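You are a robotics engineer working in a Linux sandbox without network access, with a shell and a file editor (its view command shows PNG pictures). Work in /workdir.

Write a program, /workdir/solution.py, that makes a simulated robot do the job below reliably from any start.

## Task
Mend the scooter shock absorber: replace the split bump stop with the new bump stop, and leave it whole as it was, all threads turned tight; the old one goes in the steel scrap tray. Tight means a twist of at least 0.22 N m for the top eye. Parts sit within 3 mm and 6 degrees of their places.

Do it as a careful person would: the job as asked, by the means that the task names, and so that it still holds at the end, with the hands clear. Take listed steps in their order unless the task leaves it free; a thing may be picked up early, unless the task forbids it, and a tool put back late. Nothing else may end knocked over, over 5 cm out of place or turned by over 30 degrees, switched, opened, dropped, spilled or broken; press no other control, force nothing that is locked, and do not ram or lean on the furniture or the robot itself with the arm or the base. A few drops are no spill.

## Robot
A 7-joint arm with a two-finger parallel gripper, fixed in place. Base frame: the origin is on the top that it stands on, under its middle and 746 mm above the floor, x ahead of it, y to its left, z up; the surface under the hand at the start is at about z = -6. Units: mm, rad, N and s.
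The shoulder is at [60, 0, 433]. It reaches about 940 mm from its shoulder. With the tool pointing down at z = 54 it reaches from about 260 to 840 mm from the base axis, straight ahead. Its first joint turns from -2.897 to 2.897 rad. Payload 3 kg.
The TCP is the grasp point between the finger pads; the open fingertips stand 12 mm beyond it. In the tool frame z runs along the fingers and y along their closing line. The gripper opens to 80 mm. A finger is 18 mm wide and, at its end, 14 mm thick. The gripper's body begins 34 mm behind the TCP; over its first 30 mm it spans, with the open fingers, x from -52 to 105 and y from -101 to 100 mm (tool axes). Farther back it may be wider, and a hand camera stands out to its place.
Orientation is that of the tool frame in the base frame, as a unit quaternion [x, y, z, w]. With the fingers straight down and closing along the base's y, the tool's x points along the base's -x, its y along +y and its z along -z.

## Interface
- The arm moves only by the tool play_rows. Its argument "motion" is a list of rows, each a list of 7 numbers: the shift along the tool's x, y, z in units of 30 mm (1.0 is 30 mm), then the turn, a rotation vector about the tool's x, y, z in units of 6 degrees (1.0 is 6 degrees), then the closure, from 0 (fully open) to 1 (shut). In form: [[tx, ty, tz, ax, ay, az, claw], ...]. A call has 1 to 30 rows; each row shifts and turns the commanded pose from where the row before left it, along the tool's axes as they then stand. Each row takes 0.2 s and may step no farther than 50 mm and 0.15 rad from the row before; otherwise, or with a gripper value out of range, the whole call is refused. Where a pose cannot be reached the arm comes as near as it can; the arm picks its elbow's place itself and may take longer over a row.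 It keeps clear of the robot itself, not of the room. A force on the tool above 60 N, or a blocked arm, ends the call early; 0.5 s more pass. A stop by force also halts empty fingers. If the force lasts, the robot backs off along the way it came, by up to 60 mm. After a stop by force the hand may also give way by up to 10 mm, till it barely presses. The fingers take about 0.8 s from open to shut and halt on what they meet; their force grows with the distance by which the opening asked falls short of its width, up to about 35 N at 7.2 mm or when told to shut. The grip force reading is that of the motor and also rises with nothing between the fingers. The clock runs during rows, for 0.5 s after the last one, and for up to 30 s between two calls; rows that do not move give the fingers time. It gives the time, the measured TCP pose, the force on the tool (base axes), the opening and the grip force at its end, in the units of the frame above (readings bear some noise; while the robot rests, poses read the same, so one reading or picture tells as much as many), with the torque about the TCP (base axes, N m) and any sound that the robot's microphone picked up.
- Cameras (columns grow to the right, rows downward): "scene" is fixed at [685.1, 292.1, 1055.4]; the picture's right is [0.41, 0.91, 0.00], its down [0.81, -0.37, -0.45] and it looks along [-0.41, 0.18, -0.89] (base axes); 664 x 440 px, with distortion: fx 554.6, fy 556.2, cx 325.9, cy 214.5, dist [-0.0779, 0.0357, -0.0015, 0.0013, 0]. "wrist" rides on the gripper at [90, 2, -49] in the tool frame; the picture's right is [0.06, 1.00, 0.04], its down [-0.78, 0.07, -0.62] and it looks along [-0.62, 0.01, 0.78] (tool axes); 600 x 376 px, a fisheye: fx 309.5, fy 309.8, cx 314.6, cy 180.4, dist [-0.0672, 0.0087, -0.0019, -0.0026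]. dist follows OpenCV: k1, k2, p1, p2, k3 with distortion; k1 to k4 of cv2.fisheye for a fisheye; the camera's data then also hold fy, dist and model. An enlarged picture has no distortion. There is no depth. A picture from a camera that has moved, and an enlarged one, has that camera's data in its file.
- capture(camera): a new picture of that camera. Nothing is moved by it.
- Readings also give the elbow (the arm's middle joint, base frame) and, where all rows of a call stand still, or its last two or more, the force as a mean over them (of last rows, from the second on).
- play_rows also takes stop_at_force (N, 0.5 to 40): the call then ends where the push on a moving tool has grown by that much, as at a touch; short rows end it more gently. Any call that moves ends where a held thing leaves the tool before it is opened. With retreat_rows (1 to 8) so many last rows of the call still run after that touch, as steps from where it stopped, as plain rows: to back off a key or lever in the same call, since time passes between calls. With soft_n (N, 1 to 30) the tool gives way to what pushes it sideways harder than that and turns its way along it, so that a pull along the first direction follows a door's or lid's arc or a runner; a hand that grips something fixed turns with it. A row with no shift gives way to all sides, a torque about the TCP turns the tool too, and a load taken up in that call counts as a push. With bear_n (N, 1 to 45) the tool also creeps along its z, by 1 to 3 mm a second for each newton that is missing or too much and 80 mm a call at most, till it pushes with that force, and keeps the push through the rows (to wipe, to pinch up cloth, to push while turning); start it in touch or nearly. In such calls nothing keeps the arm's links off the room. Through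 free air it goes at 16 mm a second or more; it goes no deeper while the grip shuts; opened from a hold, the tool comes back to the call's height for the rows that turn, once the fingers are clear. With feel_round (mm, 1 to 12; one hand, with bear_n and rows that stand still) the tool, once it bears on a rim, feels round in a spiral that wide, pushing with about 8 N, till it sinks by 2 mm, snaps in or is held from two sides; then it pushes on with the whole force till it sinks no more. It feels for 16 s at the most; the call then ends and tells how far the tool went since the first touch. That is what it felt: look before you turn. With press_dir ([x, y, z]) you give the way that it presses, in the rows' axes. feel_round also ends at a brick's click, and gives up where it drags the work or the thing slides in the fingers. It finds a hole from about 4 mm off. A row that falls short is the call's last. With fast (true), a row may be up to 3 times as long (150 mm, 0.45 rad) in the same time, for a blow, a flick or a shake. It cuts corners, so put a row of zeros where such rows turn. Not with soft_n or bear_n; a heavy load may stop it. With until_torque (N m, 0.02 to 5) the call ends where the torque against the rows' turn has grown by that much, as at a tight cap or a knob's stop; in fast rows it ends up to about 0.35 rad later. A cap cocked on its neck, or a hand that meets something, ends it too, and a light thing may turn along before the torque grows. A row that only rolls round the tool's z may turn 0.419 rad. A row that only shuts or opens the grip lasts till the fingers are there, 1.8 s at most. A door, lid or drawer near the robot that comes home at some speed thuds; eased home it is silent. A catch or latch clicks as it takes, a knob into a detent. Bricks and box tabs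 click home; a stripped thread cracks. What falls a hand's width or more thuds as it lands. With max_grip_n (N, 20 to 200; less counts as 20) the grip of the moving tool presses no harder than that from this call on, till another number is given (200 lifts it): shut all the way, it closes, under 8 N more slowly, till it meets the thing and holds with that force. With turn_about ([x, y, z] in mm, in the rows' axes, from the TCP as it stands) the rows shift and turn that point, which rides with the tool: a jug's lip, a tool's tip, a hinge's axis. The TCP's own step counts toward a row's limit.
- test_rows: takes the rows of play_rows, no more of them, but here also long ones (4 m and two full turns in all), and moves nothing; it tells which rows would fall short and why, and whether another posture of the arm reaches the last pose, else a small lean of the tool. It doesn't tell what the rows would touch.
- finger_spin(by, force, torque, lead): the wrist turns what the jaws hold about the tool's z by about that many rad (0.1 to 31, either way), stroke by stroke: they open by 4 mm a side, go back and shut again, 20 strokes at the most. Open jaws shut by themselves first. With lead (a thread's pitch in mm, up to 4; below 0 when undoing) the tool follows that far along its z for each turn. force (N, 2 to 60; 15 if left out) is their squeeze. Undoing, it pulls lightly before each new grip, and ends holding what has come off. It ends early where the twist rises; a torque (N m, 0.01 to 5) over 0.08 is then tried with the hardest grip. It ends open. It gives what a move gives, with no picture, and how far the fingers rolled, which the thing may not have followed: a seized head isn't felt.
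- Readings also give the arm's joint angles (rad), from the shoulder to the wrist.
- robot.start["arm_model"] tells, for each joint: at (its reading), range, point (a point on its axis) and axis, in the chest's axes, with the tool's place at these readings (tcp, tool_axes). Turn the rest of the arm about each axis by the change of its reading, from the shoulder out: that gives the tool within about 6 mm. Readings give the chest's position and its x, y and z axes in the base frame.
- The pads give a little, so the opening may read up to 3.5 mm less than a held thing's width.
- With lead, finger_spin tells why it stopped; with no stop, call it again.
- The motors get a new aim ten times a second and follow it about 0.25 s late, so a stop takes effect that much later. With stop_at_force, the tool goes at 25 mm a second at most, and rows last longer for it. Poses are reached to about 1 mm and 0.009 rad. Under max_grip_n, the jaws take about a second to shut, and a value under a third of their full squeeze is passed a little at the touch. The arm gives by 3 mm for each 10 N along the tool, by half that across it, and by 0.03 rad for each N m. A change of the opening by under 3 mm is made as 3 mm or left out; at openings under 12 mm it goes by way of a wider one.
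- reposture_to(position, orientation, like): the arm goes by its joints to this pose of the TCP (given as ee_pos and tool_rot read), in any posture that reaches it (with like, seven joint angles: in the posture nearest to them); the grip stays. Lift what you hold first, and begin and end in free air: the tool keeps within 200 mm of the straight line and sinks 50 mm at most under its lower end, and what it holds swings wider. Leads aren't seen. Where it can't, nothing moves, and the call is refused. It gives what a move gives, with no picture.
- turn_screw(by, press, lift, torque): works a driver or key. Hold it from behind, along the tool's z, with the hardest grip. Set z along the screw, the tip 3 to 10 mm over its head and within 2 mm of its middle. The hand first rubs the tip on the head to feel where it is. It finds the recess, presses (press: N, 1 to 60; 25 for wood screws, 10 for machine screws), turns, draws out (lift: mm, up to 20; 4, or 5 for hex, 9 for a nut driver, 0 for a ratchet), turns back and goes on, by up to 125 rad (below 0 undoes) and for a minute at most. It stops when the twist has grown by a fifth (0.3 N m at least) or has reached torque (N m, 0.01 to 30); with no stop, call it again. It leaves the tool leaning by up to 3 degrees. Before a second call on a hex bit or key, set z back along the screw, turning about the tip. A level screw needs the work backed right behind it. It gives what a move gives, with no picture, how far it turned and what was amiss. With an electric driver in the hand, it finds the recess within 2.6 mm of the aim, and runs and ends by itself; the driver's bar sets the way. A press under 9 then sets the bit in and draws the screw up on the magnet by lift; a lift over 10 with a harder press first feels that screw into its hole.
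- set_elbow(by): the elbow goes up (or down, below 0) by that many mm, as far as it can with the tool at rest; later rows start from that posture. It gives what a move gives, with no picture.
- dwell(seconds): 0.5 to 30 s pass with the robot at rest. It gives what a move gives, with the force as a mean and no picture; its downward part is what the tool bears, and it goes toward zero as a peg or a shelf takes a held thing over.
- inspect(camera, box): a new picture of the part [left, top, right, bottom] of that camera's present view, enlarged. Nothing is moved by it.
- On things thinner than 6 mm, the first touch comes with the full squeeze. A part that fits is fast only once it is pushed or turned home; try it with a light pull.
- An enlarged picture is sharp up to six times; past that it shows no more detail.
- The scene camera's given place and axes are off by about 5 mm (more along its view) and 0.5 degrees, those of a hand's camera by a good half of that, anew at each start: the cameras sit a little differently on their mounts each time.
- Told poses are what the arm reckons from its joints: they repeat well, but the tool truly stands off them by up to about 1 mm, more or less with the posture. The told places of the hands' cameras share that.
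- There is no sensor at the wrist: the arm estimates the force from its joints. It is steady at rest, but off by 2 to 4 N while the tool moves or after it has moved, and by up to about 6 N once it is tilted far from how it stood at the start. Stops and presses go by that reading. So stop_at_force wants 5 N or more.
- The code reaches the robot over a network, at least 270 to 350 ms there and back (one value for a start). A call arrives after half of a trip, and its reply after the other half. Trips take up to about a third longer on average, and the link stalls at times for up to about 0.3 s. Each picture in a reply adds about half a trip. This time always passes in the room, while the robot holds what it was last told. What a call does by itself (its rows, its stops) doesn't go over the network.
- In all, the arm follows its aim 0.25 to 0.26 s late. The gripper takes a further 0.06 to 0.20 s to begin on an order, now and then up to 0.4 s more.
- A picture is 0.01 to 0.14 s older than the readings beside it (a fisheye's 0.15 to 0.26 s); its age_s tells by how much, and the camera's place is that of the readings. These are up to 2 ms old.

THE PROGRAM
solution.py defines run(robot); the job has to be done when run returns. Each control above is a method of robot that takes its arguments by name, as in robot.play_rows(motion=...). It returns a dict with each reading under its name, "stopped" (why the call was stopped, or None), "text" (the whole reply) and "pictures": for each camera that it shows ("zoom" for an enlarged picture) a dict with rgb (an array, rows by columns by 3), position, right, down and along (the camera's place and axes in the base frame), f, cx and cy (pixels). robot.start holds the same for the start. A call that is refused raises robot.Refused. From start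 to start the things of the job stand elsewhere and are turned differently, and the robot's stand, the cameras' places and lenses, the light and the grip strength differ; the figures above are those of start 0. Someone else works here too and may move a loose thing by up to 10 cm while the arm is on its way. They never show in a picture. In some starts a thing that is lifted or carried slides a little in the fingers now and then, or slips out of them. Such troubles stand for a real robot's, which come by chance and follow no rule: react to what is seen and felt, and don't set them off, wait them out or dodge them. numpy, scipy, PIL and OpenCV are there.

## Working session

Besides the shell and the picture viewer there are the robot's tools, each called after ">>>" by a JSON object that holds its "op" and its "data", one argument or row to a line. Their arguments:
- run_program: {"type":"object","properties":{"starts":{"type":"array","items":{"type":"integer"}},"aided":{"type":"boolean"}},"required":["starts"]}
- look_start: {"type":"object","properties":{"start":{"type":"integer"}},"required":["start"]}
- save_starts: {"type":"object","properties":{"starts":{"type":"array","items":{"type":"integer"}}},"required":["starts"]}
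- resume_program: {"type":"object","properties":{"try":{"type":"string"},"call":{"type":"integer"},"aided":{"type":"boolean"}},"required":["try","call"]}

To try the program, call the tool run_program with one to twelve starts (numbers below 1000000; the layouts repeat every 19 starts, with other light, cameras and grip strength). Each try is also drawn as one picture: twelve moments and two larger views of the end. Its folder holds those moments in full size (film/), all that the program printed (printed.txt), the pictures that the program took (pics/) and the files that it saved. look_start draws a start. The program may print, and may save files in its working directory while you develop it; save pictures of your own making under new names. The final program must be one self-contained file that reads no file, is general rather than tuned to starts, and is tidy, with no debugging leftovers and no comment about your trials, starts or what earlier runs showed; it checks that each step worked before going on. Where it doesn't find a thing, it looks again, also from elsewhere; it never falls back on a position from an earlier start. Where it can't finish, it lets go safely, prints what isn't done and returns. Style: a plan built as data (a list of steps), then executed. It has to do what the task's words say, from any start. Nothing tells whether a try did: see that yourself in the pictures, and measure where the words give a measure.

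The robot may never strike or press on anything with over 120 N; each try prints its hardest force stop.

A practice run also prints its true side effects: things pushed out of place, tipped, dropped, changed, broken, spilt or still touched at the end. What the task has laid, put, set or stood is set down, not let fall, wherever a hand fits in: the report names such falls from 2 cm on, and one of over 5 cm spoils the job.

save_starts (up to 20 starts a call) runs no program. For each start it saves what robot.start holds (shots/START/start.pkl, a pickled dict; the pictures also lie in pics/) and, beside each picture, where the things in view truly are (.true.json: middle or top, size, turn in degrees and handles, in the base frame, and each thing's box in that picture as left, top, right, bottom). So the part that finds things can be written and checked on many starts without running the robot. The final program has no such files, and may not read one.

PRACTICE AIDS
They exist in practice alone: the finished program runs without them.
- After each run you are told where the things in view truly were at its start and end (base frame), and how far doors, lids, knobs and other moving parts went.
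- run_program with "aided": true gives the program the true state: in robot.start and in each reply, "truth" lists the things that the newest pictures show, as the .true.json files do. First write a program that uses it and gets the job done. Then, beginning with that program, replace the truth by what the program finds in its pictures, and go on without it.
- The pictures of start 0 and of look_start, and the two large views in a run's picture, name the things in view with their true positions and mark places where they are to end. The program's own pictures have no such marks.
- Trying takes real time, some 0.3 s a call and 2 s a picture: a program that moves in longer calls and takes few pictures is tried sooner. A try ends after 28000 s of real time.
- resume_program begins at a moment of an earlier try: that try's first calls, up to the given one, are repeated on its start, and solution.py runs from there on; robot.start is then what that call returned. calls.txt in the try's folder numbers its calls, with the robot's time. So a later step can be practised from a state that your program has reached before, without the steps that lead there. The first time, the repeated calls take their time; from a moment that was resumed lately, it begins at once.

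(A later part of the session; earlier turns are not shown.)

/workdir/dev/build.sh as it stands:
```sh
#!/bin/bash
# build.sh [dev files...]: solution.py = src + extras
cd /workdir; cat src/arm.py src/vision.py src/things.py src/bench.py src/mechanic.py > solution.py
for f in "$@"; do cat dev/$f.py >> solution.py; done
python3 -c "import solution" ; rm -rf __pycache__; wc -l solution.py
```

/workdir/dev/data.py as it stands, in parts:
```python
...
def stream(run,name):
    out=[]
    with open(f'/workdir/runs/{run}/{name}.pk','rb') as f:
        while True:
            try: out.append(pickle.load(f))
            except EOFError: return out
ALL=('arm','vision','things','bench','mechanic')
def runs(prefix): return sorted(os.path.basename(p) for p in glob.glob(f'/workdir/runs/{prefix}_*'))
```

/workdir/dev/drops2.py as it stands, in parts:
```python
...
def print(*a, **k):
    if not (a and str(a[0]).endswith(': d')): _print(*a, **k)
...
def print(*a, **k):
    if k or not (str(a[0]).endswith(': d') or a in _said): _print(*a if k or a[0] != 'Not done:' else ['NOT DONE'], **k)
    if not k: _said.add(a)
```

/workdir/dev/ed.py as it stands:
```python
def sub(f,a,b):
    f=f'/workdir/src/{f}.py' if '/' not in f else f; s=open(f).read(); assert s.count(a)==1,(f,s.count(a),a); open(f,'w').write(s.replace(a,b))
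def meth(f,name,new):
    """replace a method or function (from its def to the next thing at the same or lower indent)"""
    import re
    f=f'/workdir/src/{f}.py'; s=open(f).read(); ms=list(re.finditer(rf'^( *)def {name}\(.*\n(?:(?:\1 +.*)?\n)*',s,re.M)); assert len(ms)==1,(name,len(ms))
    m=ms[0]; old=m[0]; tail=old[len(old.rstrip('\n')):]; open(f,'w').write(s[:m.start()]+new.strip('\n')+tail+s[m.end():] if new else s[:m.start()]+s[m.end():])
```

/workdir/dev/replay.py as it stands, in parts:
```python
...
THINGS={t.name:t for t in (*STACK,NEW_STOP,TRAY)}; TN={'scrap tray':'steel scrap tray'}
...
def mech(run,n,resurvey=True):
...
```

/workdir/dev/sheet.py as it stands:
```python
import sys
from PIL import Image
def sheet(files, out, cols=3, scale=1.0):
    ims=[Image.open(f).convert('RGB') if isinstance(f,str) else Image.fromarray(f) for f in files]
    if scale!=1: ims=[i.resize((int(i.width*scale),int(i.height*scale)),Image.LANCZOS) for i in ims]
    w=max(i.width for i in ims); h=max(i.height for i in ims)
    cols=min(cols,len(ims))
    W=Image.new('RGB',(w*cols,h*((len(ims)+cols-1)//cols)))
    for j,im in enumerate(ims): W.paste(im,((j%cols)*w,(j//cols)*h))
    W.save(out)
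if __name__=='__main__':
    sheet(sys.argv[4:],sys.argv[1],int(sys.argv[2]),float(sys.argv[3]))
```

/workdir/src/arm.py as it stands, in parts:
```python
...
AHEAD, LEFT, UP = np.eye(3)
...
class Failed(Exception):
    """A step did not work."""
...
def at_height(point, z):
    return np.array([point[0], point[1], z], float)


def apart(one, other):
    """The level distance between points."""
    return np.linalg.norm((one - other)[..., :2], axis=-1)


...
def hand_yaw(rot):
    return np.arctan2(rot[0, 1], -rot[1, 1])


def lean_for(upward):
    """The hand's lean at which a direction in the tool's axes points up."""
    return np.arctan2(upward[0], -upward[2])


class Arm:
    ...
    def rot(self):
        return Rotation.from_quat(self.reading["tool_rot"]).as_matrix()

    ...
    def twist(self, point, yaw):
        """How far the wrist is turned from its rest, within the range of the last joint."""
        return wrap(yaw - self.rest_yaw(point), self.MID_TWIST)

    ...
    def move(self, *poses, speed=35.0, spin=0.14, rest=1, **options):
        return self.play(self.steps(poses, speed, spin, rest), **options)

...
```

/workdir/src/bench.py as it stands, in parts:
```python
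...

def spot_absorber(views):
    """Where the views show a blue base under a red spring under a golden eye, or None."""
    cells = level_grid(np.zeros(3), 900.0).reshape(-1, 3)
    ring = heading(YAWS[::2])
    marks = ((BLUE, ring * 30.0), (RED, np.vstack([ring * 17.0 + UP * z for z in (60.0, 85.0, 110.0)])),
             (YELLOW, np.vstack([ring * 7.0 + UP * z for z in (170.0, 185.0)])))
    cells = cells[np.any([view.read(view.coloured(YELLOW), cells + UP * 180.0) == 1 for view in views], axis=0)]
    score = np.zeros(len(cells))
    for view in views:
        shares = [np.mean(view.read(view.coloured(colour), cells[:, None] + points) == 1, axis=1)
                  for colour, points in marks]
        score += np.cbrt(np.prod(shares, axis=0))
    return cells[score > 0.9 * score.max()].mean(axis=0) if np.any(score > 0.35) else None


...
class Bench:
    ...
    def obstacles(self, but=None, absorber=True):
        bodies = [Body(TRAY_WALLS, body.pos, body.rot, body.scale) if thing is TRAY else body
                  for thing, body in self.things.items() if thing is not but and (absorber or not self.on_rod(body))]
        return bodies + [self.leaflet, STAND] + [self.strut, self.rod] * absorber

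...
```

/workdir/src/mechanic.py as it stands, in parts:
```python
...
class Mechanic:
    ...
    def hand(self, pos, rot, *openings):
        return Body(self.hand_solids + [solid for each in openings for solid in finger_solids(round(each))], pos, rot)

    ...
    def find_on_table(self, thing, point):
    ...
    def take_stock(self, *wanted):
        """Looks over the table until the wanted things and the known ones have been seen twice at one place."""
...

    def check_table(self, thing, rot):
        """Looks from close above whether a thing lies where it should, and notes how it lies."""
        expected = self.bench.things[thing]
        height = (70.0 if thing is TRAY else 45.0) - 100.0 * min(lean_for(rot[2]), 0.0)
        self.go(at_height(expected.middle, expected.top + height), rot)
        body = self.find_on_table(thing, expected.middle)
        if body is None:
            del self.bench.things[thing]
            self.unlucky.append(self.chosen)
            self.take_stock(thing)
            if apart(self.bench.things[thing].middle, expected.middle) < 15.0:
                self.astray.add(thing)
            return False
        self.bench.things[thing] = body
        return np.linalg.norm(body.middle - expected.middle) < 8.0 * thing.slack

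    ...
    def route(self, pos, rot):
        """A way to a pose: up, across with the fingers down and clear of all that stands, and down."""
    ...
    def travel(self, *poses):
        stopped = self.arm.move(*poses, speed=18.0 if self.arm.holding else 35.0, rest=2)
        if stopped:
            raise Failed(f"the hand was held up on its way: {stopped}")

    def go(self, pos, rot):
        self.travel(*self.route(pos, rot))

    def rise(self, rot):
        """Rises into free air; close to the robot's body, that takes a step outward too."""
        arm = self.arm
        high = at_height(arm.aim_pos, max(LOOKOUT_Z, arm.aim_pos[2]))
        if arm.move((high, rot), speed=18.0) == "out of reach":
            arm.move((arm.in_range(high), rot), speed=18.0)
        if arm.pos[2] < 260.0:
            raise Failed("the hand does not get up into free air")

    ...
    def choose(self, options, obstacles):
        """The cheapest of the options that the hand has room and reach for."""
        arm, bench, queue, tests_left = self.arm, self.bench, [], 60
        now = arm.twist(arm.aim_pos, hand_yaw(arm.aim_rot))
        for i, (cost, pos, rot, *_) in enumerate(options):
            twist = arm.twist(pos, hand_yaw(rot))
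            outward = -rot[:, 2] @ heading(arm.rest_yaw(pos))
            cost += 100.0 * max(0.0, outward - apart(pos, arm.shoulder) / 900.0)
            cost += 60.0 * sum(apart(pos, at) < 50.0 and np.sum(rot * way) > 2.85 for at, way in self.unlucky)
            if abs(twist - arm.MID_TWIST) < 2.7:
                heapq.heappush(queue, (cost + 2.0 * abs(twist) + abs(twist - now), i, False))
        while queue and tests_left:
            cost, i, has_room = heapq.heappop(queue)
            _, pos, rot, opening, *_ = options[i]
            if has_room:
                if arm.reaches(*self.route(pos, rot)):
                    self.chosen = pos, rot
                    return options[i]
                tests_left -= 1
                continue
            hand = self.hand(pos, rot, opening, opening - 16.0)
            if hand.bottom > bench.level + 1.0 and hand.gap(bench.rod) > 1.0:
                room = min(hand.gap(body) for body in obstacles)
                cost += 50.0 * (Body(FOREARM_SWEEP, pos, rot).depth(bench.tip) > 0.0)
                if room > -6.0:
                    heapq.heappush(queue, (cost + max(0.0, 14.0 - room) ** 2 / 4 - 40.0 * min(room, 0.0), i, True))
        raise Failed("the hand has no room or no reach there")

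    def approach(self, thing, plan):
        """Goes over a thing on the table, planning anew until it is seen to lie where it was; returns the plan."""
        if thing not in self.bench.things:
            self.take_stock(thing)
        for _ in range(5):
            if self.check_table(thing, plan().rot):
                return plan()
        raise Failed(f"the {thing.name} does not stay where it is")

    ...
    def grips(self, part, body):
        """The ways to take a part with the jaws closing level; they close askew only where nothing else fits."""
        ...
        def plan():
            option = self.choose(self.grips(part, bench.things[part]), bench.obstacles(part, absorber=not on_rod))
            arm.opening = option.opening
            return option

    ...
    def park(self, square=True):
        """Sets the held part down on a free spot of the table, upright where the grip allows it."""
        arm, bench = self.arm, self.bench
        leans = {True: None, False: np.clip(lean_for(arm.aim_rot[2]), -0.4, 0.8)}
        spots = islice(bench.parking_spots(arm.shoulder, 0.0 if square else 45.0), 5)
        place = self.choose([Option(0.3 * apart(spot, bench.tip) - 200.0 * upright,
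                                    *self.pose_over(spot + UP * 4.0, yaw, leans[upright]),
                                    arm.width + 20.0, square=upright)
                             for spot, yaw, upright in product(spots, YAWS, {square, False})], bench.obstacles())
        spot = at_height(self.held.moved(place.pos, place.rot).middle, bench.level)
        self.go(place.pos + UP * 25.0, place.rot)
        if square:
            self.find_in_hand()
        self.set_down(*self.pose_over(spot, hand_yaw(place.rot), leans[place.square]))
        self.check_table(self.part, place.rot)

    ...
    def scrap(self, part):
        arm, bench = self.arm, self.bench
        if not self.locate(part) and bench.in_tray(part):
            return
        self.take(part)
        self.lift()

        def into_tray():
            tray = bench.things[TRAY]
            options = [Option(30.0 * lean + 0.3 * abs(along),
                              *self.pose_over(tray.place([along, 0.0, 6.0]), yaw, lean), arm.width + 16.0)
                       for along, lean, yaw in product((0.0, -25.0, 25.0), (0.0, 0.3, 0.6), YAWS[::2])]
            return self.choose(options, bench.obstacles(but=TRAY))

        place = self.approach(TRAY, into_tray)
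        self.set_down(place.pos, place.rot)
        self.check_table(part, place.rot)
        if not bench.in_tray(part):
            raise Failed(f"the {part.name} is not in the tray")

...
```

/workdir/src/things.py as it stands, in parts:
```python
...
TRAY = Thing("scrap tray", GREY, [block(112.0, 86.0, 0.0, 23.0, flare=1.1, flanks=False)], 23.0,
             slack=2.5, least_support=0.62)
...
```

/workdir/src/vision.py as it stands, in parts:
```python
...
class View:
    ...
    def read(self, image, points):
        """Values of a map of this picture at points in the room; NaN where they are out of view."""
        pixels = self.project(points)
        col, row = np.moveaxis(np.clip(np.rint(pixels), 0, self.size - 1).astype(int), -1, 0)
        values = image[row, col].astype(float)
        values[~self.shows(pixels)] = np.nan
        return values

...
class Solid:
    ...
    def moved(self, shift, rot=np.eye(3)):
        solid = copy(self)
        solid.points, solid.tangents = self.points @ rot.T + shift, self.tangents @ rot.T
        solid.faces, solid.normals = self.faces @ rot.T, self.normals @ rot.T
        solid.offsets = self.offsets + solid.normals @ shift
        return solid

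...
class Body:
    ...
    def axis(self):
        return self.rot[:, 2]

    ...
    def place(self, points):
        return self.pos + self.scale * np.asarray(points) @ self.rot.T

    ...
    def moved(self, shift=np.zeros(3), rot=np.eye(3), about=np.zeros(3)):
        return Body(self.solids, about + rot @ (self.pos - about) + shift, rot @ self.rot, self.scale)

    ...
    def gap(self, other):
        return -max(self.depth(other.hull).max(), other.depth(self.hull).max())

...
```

```bash
cd /workdir && cp -r src dev/src_045 && cd dev && python3 - <<'EOF'
from ed import *
meth('mechanic','check_table','''
    def check_table(self, thing, option):
        """Looks from close above a chosen pose whether a thing lies where it should, and notes how it lies."""
        expected = self.bench.things[thing]
        height = (70.0 if thing is TRAY else 45.0) - 100.0 * min(lean_for(option.rot[2]), 0.0)
        self.go(at_height(option.pos, expected.top + height), option.rot)
        body = self.find_on_table(thing, expected.middle)
        if body is None:
            del self.bench.things[thing]
            self.unlucky.append(self.chosen)
            self.take_stock(thing)
            if apart(self.bench.things[thing].middle, expected.middle) < 15.0:
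                self.astray.add(thing)
            return False
        self.bench.things[thing] = body
        return np.linalg.norm(body.middle - expected.middle) < 8.0 * thing.slack
''')
sub('mechanic','self.check_table(thing, plan().rot)','self.check_table(thing, plan())')
sub('mechanic','self.check_table(self.part, place.rot)','self.check_table(self.part, place)')
sub('mechanic','self.check_table(part, place.rot)','self.check_table(part, place)')
meth('mechanic','go','''
    def go(self, pos, rot):
        """Goes to a pose; where the hand has little room, it feels its way down."""
        *way, end = self.route(pos, rot)
        if room_to_sink(self.hand(pos, rot, self.arm.opening), self.bench.obstacles()) > 6.0:
            self.travel(*way, end)
            return
        self.travel(*way)
        if self.arm.move(end, speed=5.0, rest=2, stop_at_force=10):
            raise Failed("the hand met something on its way down")
''')
sub('mechanic','room = min(hand.gap(body) for body in obstacles)','room = room_to_sink(hand, obstacles)')
sub('bench','''def spot_absorber(views):''','''def room_to_sink(hand, obstacles):
    """The least gap that the hand leaves to the obstacles as it comes straight down to its place."""
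    return min(hand.moved(UP * lift).gap(body) for body in obstacles
               for lift in np.arange(0.0, np.clip(body.top - hand.bottom, 1.0, 200.0), 20.0))


def spot_absorber(views):''')
EOF
cd /workdir; dev/build.sh; cat dev/data.py | head -30; cd dev; cat > t63.py <<'EOF'
from replay import *
import time
def best(run,n,name,k=4):
    a=[a for a in stream(run,'asks') if a['n']<=n and a['thing']==name and a['tag']=='TABLE'][-1]; m,r=mech(run,a['n'],False); th=THINGS[name]; B=m.bench
    m2,_=mech(run,n,False); m2.enlarge=m.enlarge; m=m2; B=m.bench; b=B.things[th]; print(run,name,b.middle,b.axis.round(2).tolist(),[t.name for t in B.things])
    seen=[]
    def reaches(*poses): seen.append(poses[-1]); return len(seen)>=k
    m.arm.reaches=reaches; O=m.grips(th,b); ob=B.obstacles(th); t=time.time()
    try: m.choose(O,ob)
    except Failed as e: print(e)
    print(len(O),'options',time.time()-t)
    def tell(o): h=m.hand(o.pos,o.rot,o.opening,o.opening-16); print('  ',round(o.cost),o.pos,'twist %.2f lean %.2f'%(m.arm.twist(o.pos,hand_yaw(o.rot)),lean_for(o.rot[2])),round(o.opening),o.square,'room',min((round(h.gap(x)),i) for i,x in enumerate(ob)),round(room_to_sink(h,ob)))
    for p,_ in seen: tell([o for o in O if o.pos is p][0])
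    t=time.time(); room_to_sink(m.hand(*O[0][1:4]),ob); print('one',time.time()-t)
best('045_start8',704,'top eye')
EOF
python3 t63.py
```

```text
1510 solution.py
import pickle, re, sys, glob, os
import numpy as np, cv2
sys.path.insert(0,'/workdir/dev')
from sheet import sheet
def lib(*names):
    g={'__name__':'lib'}
    for n in names: exec(compile(open(f'/workdir/src/{n}.py').read(),n+'.py','exec'),g)
    return g
def rec(run,n):
    r=pickle.load(open(f'/workdir/runs/{run}/c{n:03d}.pkl','rb'))
    r['pic']['rgb']=cv2.imdecode(r['pic']['rgb'],1); r['n']=n
    r['T']={t['name']:t for t in (r['truth'] or [])}
    return r
def tagged(run,tag):
    out=[];n=None
    for l in open(f'/workdir/runs/{run}/log.txt'):
        m=re.match(r'(\d+) pic',l)
        if m: n=int(m[1])
        if l.strip()=='# zoom '+tag: out.append(rec(run,n))
    return out
def overlay(g,rgb,view,bodies,screens=(),col=(0,255,0)):
    im=np.ascontiguousarray(rgb).copy()
    for b in bodies:
        _,px,nm=g['drawn'](view,b,screens)
        for p,n in zip(px,nm):
            t=n[::-1]*[1,-1]*1.5
            if np.abs(p).max()<5000: cv2.line(im,tuple(np.rint((p-t)*16).astype(int).tolist()),tuple(np.rint((p+t)*16).astype(int).tolist()),col,1,cv2.LINE_AA,4)
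    return im
RUNS=['008_start0']+[f'011_start{i}' for i in (1,2,6,8,9,14,16,26)]
def pics(run):
045_start8 top eye [314.3 378.4   9.2] [0.62, 0.78, -0.05] ['scrap tray', 'top eye', 'split bump stop', 'new bump stop', 'steel stop ring', 'dust sleeve', 'coil spring', 'top plate']
768 options 1.3315343856811523
   49 [320.3 386.   19. ] twist -0.07 lean 0.70 48 True room (1, 9) 0
   49 [320.3 386.   18.8] twist -0.07 lean 0.80 48 True room (1, 9) 0
   62 [320.3 386.   18.8] twist -0.07 lean 0.80 35 True room (1, 9) 1
   62 [320.3 386.   19. ] twist -0.07 lean 0.70 35 True room (1, 9) 1
one 0.03518342971801758
```

```bash
cd /workdir && dev/build.sh logger hooks drops2 && df -h . | tail -1
```

```text
1649 solution.py
/dev/vda        252G   18G   65G  22% /
```

>>> {"op": "run_program", "data": {
  "starts": [8,7,13,17,20,22,25,30],
  "aided": true
}}

```text
start 8: the program ran to its end; ended at 1395 s after 772 calls; force stops 0; side effects: none; picture: runs/046_start8/film.png
truly, at the start (base frame, mm): spring seat middle [262.0, 387.0, 58.0], turned 50.0 degrees; new bump stop middle [426.0, 481.0, 6.0], turned -125.0 degrees; dust sleeve middle [262.0, 387.0, 94.0], turned 50.0 degrees; coil spring middle [262.0, 387.0, 98.0], turned 50.0 degrees; top plate middle [262.0, 387.0, 138.0], turned 50.0 degrees; top eye middle [262.0, 387.0, 165.0], turned 50.0 degrees; scrap top [493.0, 593.0, 1.0], turned -64.0 degrees; leaflet middle [146.0, 604.0, 127.0], turned 59.0 degrees; steel scrap tray middle [493.0, 593.0, 9.0], turned -64.0 degrees
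truly, at the end (base frame, mm): spring seat middle [262.0, 388.0, 58.0], turned 50.0 degrees; dust sleeve middle [262.0, 388.0, 94.0], turned 7.0 degrees; coil spring middle [262.0, 389.0, 98.0], turned 130.0 degrees; top plate middle [262.0, 388.0, 138.0], turned -24.0 degrees; top eye middle [64.0, 134.0, 11.0], turned -49.0 degrees; split bump stop middle [493.0, 583.0, 10.0], turned 179.0 degrees; scrap top [493.0, 593.0, 1.0], turned -64.0 degrees; leaflet middle [146.0, 604.0, 127.0], turned 59.0 degrees
fit the dust sleeve: the hand has no room or no reach there
fit the top eye: the top eye was not found
NOT DONE

start 7: the program ran to its end; ended at 705 s after 326 calls; force stops 0; side effects: sh ring was dropped, not set down; picture: runs/046_start7/film.png
truly, at the start (base frame, mm): spring seat middle [196.0, 340.0, 56.0], turned 43.0 degrees; new bump stop middle [445.0, 502.0, 4.0], turned -142.0 degrees; coil spring middle [196.0, 340.0, 97.0], turned 43.0 degrees; top plate middle [196.0, 340.0, 139.0], turned 43.0 degrees; top eye middle [196.0, 340.0, 167.0], turned 27.0 degrees; scrap top [294.0, 271.0, -1.0], turned 54.0 degrees; leaflet middle [119.0, 591.0, 123.0], turned 41.0 degrees; steel scrap tray middle [294.0, 271.0, 7.0], turned 54.0 degrees
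truly, at the end (base frame, mm): 
take off the stop ring: the steel stop ring was not found
take off the stop ring: the hand met something on its way down
NOT DONE

start 13: the program ran to its end; ended at 1409 s after 786 calls; force stops 0; side effects: sh eye on the floor; picture: runs/046_start13/film.png
truly, at the start (base frame, mm): spring seat middle [320.0, 455.0, 55.0], turned 43.0 degrees; new bump stop middle [223.0, 361.0, 2.0], turned -1.0 degrees; dust sleeve middle [320.0, 455.0, 92.0], turned 43.0 degrees; coil spring middle [320.0, 455.0, 95.0], turned 43.0 degrees; top plate middle [320.0, 455.0, 137.0], turned 43.0 degrees; top eye middle [320.0, 455.0, 165.0], turned 170.0 degrees; scrap top [438.0, 600.0, -2.0], turned -104.0 degrees; fork oil bottle cap middle [-340.0, 373.0, 154.0], turned 92.0 degrees
truly, at the end (base frame, mm): spring seat middle [320.0, 455.0, 55.0], turned 43.0 degrees; coil spring middle [319.0, 455.0, 95.0], turned -60.0 degrees; top plate middle [320.0, 455.0, 137.0], turned 151.0 degrees; split bump stop middle [462.0, 636.0, 8.0], turned -164.0 degrees; scrap top [438.0, 600.0, -2.0], turned -104.0 degrees; leaflet middle [135.0, 682.0, 128.0], turned 51.0 degrees
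fit the new bump stop: the part slipped out of the fingers
fit the coil spring: the part slipped out of the fingers
fit the top eye: the top eye was not found
NOT DONE

start 17: the program ran to its end; ended at 1260 s after 706 calls; force stops 0; side effects: sh ring on the floor; sh eye was dropped, not set down; sh cup was dropped, not set down; sh spring was dropped, not set down; picture: runs/046_start17/film.png
truly, at the start (base frame, mm): spring seat middle [361.0, 333.0, 66.0], turned 40.0 degrees; new bump stop middle [543.0, 405.0, 7.0], turned 171.0 degrees; coil spring middle [361.0, 333.0, 110.0], turned 40.0 degrees; top plate middle [361.0, 333.0, 156.0], turned 40.0 degrees; top eye middle [361.0, 333.0, 186.0], turned -108.0 degrees; scrap top [604.0, 475.0, 2.0], turned 151.0 degrees; leaflet middle [230.0, 492.0, 125.0], turned 59.0 degrees
truly, at the end (base frame, mm): spring seat middle [361.0, 333.0, 66.0], turned 40.0 degrees; new bump stop middle [361.0, 333.0, 116.0], turned 137.0 degrees; dust sleeve middle [585.0, 216.0, 15.0], turned 19.0 degrees; coil spring middle [479.0, 240.0, 37.0], turned -8.0 degrees; top plate middle [388.0, 189.0, 4.0], turned 61.0 degrees; top eye middle [403.0, 300.0, 22.0], turned 129.0 degrees; split bump stop middle [603.0, 473.0, 14.0], turned 60.0 degrees; scrap top [606.0, 477.0, 2.0], turned 151.0 degrees; leaflet middle [230.0, 492.0, 125.0], turned 59.0 degrees
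fit the stop ring: the steel stop ring was not found
fit the stop ring: the steel stop ring does not stay where it is
fit the stop ring: the hand has no room or no reach there
NOT DONE

start 20: the program ran to its end; ended at 532 s after 564 calls; force stops 0; side effects: sh old was dropped, not set down; sh cup was dropped, not set down; sh eye was dropped, not set down; sh spring was dropped, not set down; picture: runs/046_start20/film.png
truly, at the start (base frame, mm): spring seat middle [259.0, 435.0, 66.0], turned 40.0 degrees; new bump stop middle [359.0, 384.0, 8.0], turned 151.0 degrees; dust sleeve middle [259.0, 435.0, 107.0], turned 40.0 degrees; coil spring middle [259.0, 435.0, 111.0], turned 40.0 degrees; top plate middle [259.0, 435.0, 157.0], turned 40.0 degrees; top eye middle [259.0, 435.0, 188.0], turned 79.0 degrees; scrap top [382.0, 715.0, 2.0], turned 38.0 degrees; leaflet middle [34.0, 516.0, 127.0], turned 53.0 degrees
truly, at the end (base frame, mm): 
put the split bump stop in the scrap tray: the hand has no room or no reach there
NOT DONE

start 22: the program ran to its end; ended at 1321 s after 716 calls; force stops 0; side effects: none; picture: runs/046_start22/film.png
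truly, at the start (base frame, mm): spring seat middle [175.0, 408.0, 56.0], turned 48.0 degrees; new bump stop middle [317.0, 335.0, -1.0], turned 29.0 degrees; dust sleeve middle [175.0, 408.0, 96.0], turned 48.0 degrees; coil spring middle [175.0, 408.0, 100.0], turned 48.0 degrees; top plate middle [175.0, 408.0, 144.0], turned 48.0 degrees; top eye middle [175.0, 408.0, 173.0], turned 48.0 degrees; scrap top [358.0, 527.0, -6.0], turned -50.0 degrees; steel scrap tray middle [358.0, 527.0, 2.0], turned -50.0 degrees
truly, at the end (base frame, mm): spring seat middle [175.0, 408.0, 56.0], turned 50.0 degrees; dust sleeve middle [176.0, 408.0, 96.0], turned 149.0 degrees; coil spring middle [177.0, 407.0, 100.0], turned -170.0 degrees; top plate middle [176.0, 409.0, 144.0], turned -113.0 degrees; top eye middle [175.0, 408.0, 178.0], turned 165.0 degrees; split bump stop middle [347.0, 526.0, 3.0], turned 48.0 degrees; scrap top [359.0, 527.0, -6.0], turned -50.0 degrees; steel scrap tray middle [359.0, 527.0, 2.0], turned -50.0 degrees; leaflet middle [-2.0, 637.0, 125.0], turned 53.0 degrees
fit the top eye: the hand has no room or no reach there
The shock absorber is mended.

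start 25: the program ran to its end; ended at 714 s after 607 calls; force stops 0; side effects: sh old was dropped, not set down; sh ring was dropped, not set down; picture: runs/046_start25/film.png
truly, at the start (base frame, mm): spring seat middle [277.0, 506.0, 60.0], turned 41.0 degrees; new bump stop middle [293.0, 442.0, 3.0], turned -140.0 degrees; dust sleeve middle [277.0, 506.0, 99.0], turned 41.0 degrees; coil spring middle [277.0, 506.0, 103.0], turned 41.0 degrees; top plate middle [277.0, 506.0, 148.0], turned 41.0 degrees; top eye middle [277.0, 506.0, 177.0], turned 41.0 degrees; scrap top [418.0, 668.0, -2.0], turned -105.0 degrees
truly, at the end (base frame, mm): spring seat middle [277.0, 505.0, 60.0], turned 41.0 degrees; new bump stop middle [308.0, 419.0, 3.0], turned -141.0 degrees; steel stop ring middle [291.0, 438.0, -1.0], turned 49.0 degrees; dust sleeve middle [215.0, 418.0, 28.0], turned 43.0 degrees; coil spring middle [175.0, 403.0, 32.0], turned 26.0 degrees; top plate middle [409.0, 385.0, -1.0], turned 11.0 degrees; top eye middle [402.0, 479.0, 5.0], turned 46.0 degrees; split bump stop middle [254.0, 982.0, 5.0], turned -83.0 degrees; scrap top [418.0, 668.0, -2.0], turned -105.0 degrees
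put the split bump stop in the scrap tray: the hand has no room or no reach there
NOT DONE

start 30: the simulator could not run this start; take another
```

```bash
cd /workdir && for r in runs/022_* runs/023_* runs/040_* runs/042_* runs/043_*; do [ -f $r/printed.txt ] && echo "$r: $(grep -c slipped $r/printed.txt) $(tail -1 $r/printed.txt | cut -c1-30)"; done | awk '{printf "%s %s %s | ", substr($1,6), $2, $3} END {print ""}'
```

```text
022_start60: 0 The | 022_start61: 3 The | 022_start62: 2 The | 022_start63: 2 The | 022_start64: 1 The | 022_start65: 0 The | 022_start66: 0 The | 022_start67: 0 The | 022_start68: 0 The | 022_start69: 0 The | 022_start70: 0 The | 022_start71: 0 The | 023_start10081: 0 The | 023_start1072: 2 The | 023_start11082: 1 The | 023_start12083: 0 The | 023_start2073: 0 The | 023_start3074: 1 The | 023_start4075: 1 The | 023_start5076: 0 The | 023_start6077: 0 The | 023_start7078: 0 Not | 023_start8079: 0 The | 023_start9080: 0 The | 040_start500: 0 The | 040_start501: 0 The | 040_start502: 0 The | 040_start503: 1 The | 040_start504: 0 The | 040_start505: 0 The | 040_start506: 1 The | 040_start507: 2 The | 040_start508: 1 The | 040_start509: 1 The | 040_start510: 0 The | 040_start511: 1 The | 042_start109: 2 The | 042_start140: 1 The | 042_start502: 0 The | 042_start509: 0 The | 043_start0: 0 The | 043_start1: 1 Not | 043_start14: 1 Not | 043_start28: 0 The | 043_start3: 0 The | 043_start34: 1 The | 043_start4: 2 Not | 043_start509: 0 The | 043_start54: 1 The | 043_start55: 0 The | 043_start56: 3 The | 043_start8: 0 The | 
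```

```bash
cd /workdir; n=$(grep -n "FAILED in choose" runs/046_start20/log.txt | head -1 | cut -d: -f1); head -$n runs/046_start20/log.txt | grep "TABLE split\|CHOSE" | tail -3 | cut -c1-200;  sed -n "$((n-3)),$((n))p" runs/046_start20/log.txt | cut -c1-250; for r in 8 22; do echo; n=$(grep -n "FAILED in choose" runs/046_start$r/log.txt | head -1 | cut -d: -f1); head -$n runs/046_start$r/log.txt | grep "TABLE\|CHOSE\|# >" | tail -4 | cut -c1-200;  sed -n "$((n-2)),$((n))p" runs/046_start$r/log.txt | cut -c1-250; done; echo; grep -n "TABLE steel stop\|CHOSE\|FAILED" runs/046_start7/log.txt | tail -14 | cut -c1-200
```

```text
   # CHOSE [380.0,710.7,25.2] twist -0.1 lean 0.0 open 40 room 67 
   # TABLE split bump stop err [307.7,780.9,11.3] yaw 144.0 tilt 90.0 (0.7, 0.97) unseen
   # TABLE split bump stop err [308.0,780.5,11.4] yaw 145.5 tilt 90.0 (0.82, 0.92) unseen
307 test_rows [27] would fall short: row 23, 24, 25, 26, 27 (row 23: the arm is stretched; short by 12.0 mm and 0.0 rad; no clear posture reaches the last pose from here)
308 test_rows [27] would fall short: row 24, 25, 26, 27 (row 24: the arm is stretched; short by 34.0 mm and 0.0 rad; no clear posture reaches the last pose from here)
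309 test_rows [30] would fall short: row 28, 29, 30 (row 28: the arm is stretched; short by 31.0 mm and 0.0 rad; no clear posture reaches the last pose from here)
   # FAILED in choose the hand has no room or no reach there

   # TABLE dust sleeve err [0.2,-1.2,-0.4] yaw 99.5 tilt 90.0 (0.86, 1.0) true [418,292,13] yaw 9 tilt 90
   # CHOSE [421.6,270.7,12.6] twist 1.09 lean 0.0 open 50 room 8 
   # > lift
   # > put_on_rod
449 [30] t=782 p=[261.9,387.6,249.7] y=-117.4 tl=0.3 F=[0.2,-0.9,-0.2] Tz=-0.09 w=28.5 g=19 
450 [1] t=784 p=[262.0,387.5,249.7] y=-117.4 tl=0.3 F=[0.1,-1.0,-0.1] Tz=-0.09 w=28.5 g=19 
   # FAILED in choose the hand has no room or no reach there

   # TABLE top eye err [-0.6,-0.2,-0.5] yaw -107.4 tilt 92.8 (0.9, 0.71) true [268,487,2] yaw 72 tilt 93
   # CHOSE [259.5,489.3,6.1] twist -1.49 lean 0.25 open 37 room 4 
   # > lift
   # > put_on_rod
629 [30] t=1143 p=[175.3,408.3,235.2] y=-106.0 tl=0.4 F=[0.5,1.4,-1.1] Tz=-0.07 w=29.7 g=39 
630 [2] t=1144 p=[175.3,408.5,235.1] y=-106.1 tl=0.4 F=[0.7,1.1,-0.6] Tz=-0.02 w=29.7 g=38 
   # FAILED in choose the hand has no room or no reach there

451:   # CHOSE [255.2,251.1,13.2] twist 1.57 lean -0.2 open 43 room -5 
455:   # FAILED in take the hand met something on its way down
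464:   # CHOSE [255.2,251.1,13.5] twist -1.57 lean 0.25 open 43 room -4 
467:   # TABLE steel stop ring err [254.5,249.1,2.3] yaw -0.7 tilt 0.0 (0.98, 1.0) unseen
469:   # CHOSE [254.5,249.1,11.6] twist 0.79 lean 0.0 open 43 room -5 
475:   # FAILED in take the hand met something on its way down
484:   # CHOSE [254.5,249.1,11.6] twist 0.26 lean 0.0 open 43 room -5 
487:   # TABLE steel stop ring err [254.5,250.5,2.1] yaw 0.3 tilt 0.0 (0.97, 0.99) unseen
489:   # CHOSE [254.5,250.5,11.4] twist 0.26 lean 0.0 open 43 room -5 
493:   # FAILED in take the hand met something on its way down
502:   # CHOSE [254.5,250.5,13.2] twist -1.31 lean 0.25 open 43 room -5 
505:   # TABLE steel stop ring err [253.9,249.1,2.7] yaw -0.1 tilt 0.0 (0.95, 1.0) unseen
507:   # CHOSE [253.9,249.1,13.8] twist -1.57 lean 0.25 open 30 room -4 
512:   # FAILED in take the hand met something on its way down
```

```bash
cd /workdir && sed -n 250,360p src/vision.py; dev/build.sh; awk 'length>120' solution.py; python3 - <<'EOF'
import ast,re
s=open('/workdir/solution.py').read(); t=ast.parse(s)
names=set()
for n in ast.walk(t):
    if isinstance(n,(ast.FunctionDef,ast.ClassDef)): names.add(n.name)
    elif isinstance(n,ast.Name) and isinstance(n.ctx,ast.Store): names.add(n.id)
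    elif isinstance(n,ast.Attribute) and isinstance(n.ctx,ast.Store): names.add(n.attr)
    elif isinstance(n,ast.alias): names.add(n.asname or n.name)
    elif isinstance(n,ast.arg): names.add(n.arg)
print([n for n in names if len(re.findall(rf'\b{n}\b',s))<2])
EOF
python3 -m pyflakes solution.py 2>&1 | head
```

```text
    _, pixels, normals = drawn(view, body, screens)
    shown = view.shows(pixels)
    if shown.sum() < 0.35 * len(body.outline(view.position)[0]):
        return 0.0
    reach = max(1.5, tolerance * view.density(body.middle))
    offset, distinct = nearest_edges(view, pixels[shown], normals[shown], reach)
    found = (np.abs(offset) < reach) * np.clip(2 * distinct - 0.4, 0, 1)
    ways = np.cos(bearing(normals[shown].T)[:, None] - np.arange(12) * np.pi / 12) ** 2 * all_round + 1e-6
    return float(min(found.mean(), 1.6 * np.min(found @ ways / ways.sum(axis=0))))


def snap(views, body, spread, slack=1.0, frame=np.eye(3), screens=(), mount=np.zeros(6)):
    """Pulls a body's edges onto those of the pictures.

    `spread` tells how far its shift and turn (in the axes `frame`), its size and the camera's
    mount may be off. Returns the fitted body and mount.
    """
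    spread = np.r_[spread, np.zeros(13 - len(spread))]
    free = np.flatnonzero(spread)
    change = np.r_[np.zeros(7), mount]

    def changed(by):
        return Body(body.solids, body.pos + frame @ by[:3], turn(frame @ by[3:6]) @ body.rot,
                    body.scale * (1 + by[6]))

    def seen(view, points, by):
        return view.pixels((view.local(changed(by).place(points)) - by[7:10]) @ turn(by[10:]))

    for reach in slack * np.array([2.0, 1.5, 1.0, 0.6, 0.4, 0.4]):
        rows, wants = [np.eye(len(free))], [-change[free] / spread[free]]
        for view in views:
            points, pixels, normals = drawn(view, changed(change), screens)
            shown = view.shows(pixels)
            if not shown.any():
                continue
            points, normals = points[shown], normals[shown]
            pixels = seen(view, points, change)
            span = max(2.0, reach * view.density(body.middle))
            offset, distinct = nearest_edges(view, pixels, normals, span)
            weight = np.sqrt(distinct / (1 + (2 * offset / span) ** 2)) / span
            slopes = [((seen(view, points, change + 0.01 * spread * np.eye(13)[i]) - pixels) * normals).sum(axis=1)
                      for i in free]
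            rows.append(100 * np.column_stack(slopes) * weight[:, None])
            wants.append(offset * weight)
        change[free] += spread[free] * np.linalg.lstsq(np.vstack(rows), np.concatenate(wants), rcond=None)[0]
    return changed(change), change[7:]


def slide(view, guesses, radius, cell=0.8, screens=()):
    """Slides each guessed body's outline over the picture; returns the scores and where the middles end."""
    density = view.density(guesses[0].middle)
    zoom = min(1.0, 1.0 / (cell * density))
    lab = cv2.resize(view.lab, None, fx=zoom, fy=zoom, interpolation=cv2.INTER_AREA)
    gx, gy = (cv2.Sobel(lab, cv2.CV_32F, *order, scale=0.125) for order in ((1, 0), (0, 1)))
    slopes = [np.linalg.norm(gx * np.cos(a) + gy * np.sin(a), axis=2) for a in np.arange(12) * np.pi / 12]
    span = int(radius * density * zoom) + 1
    maps = []
    for i, slope in enumerate(slopes):
        edge = np.maximum(slope - 2 * slopes[i - 6] - 0.3, 0.0).astype(np.float32)
        maps.append(np.pad(cv2.GaussianBlur(edge / (edge + 1.5), (0, 0), 0.7), span))
    scores, middles = [], []
    for body in guesses:
        _, pixels, normals = drawn(view, body, screens)
        shown = view.shows(pixels, 1.0 / zoom)
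        bins = np.rint(bearing(normals.T) * 12 / np.pi).astype(int) % 12
        score = np.zeros((2 * span + 1, 2 * span + 1), np.float32)
        for (col, row), i in zip(((pixels[shown] + 0.5) * zoom).astype(int), bins[shown]):
            score += maps[i][row:row + 2 * span + 1, col:col + 2 * span + 1]
        best = np.array(np.unravel_index(score.argmax(), score.shape))[::-1]
        scores.append(score.max() / max(shown.sum(), 0.7 * len(shown), 30))
        middles.append(view.project(body.middle) + (best - span) / zoom)
    return np.array(scores), np.array(middles)


def tint(view, body, colour, screens=()):
    """The share of a body's picture that has this colour."""
    core = body.middle + 0.88 * (body.hull - body.middle)
    for screen in screens:
        core = core[~screen.hides(core, view.position)]
    values = view.read(view.coloured(colour), core)
    return np.sum(values == 1) / max(np.isfinite(values).sum(), 1)


def recognise(view, thing, guesses, radius, spread, screens, frame=np.eye(3), doubts=0.0):
    """The thing's body as the picture shows it within `radius` of one of the guesses, or None."""
    scores, middles = slide(view, guesses, radius, 0.8 * thing.slack, screens)
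    ways, doubts = frame * spread[:3], np.broadcast_to(doubts, len(guesses))
    best, best_score = None, thing.least_support
    for i in np.argsort(scores * (doubts - 1.0))[:7]:
        body = guesses[i]
        for _ in range(3):
            pixel = view.project(body.middle)
            slopes = 100 * (view.project(body.middle + 0.01 * ways.T) - pixel).T
            body = body.moved(ways @ np.linalg.lstsq(slopes, middles[i] - pixel, rcond=None)[0])
        body, _ = snap([view], body, spread, thing.slack, frame, screens)
        score = support(view, body, screens, 0.5 * thing.slack, thing.colour is GREY) * (1.0 - doubts[i])
        if score > best_score and tint(view, body, thing.colour, screens) > 0.5:
            best, best_score = body, score
    return best


def triangulate(views, guesses, radius, screens=()):
    """The guess that fits all the views best, moved to where their sight lines meet."""
    slides = [slide(view, guesses, radius, 1.2, screens) for view in views]
    best = np.sum([scores for scores, _ in slides], axis=0).argmax()
    rays = [view.ray(middles[best]) for view, (_, middles) in zip(views, slides)]
    across = [np.eye(3) - np.outer(ray, ray) for ray in rays]
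    middle = np.linalg.solve(sum(across), sum(a @ view.position for a, view in zip(across, views)))
    return guesses[best].moved(middle - guesses[best].middle)
1510 solution.py
['run']
python3.13: No module named pyflakes
```

```bash
cd /workdir && cp solution.py dev/solution_047.py && grep -c "_pickle\|Logged" solution.py
```

```text
0
```

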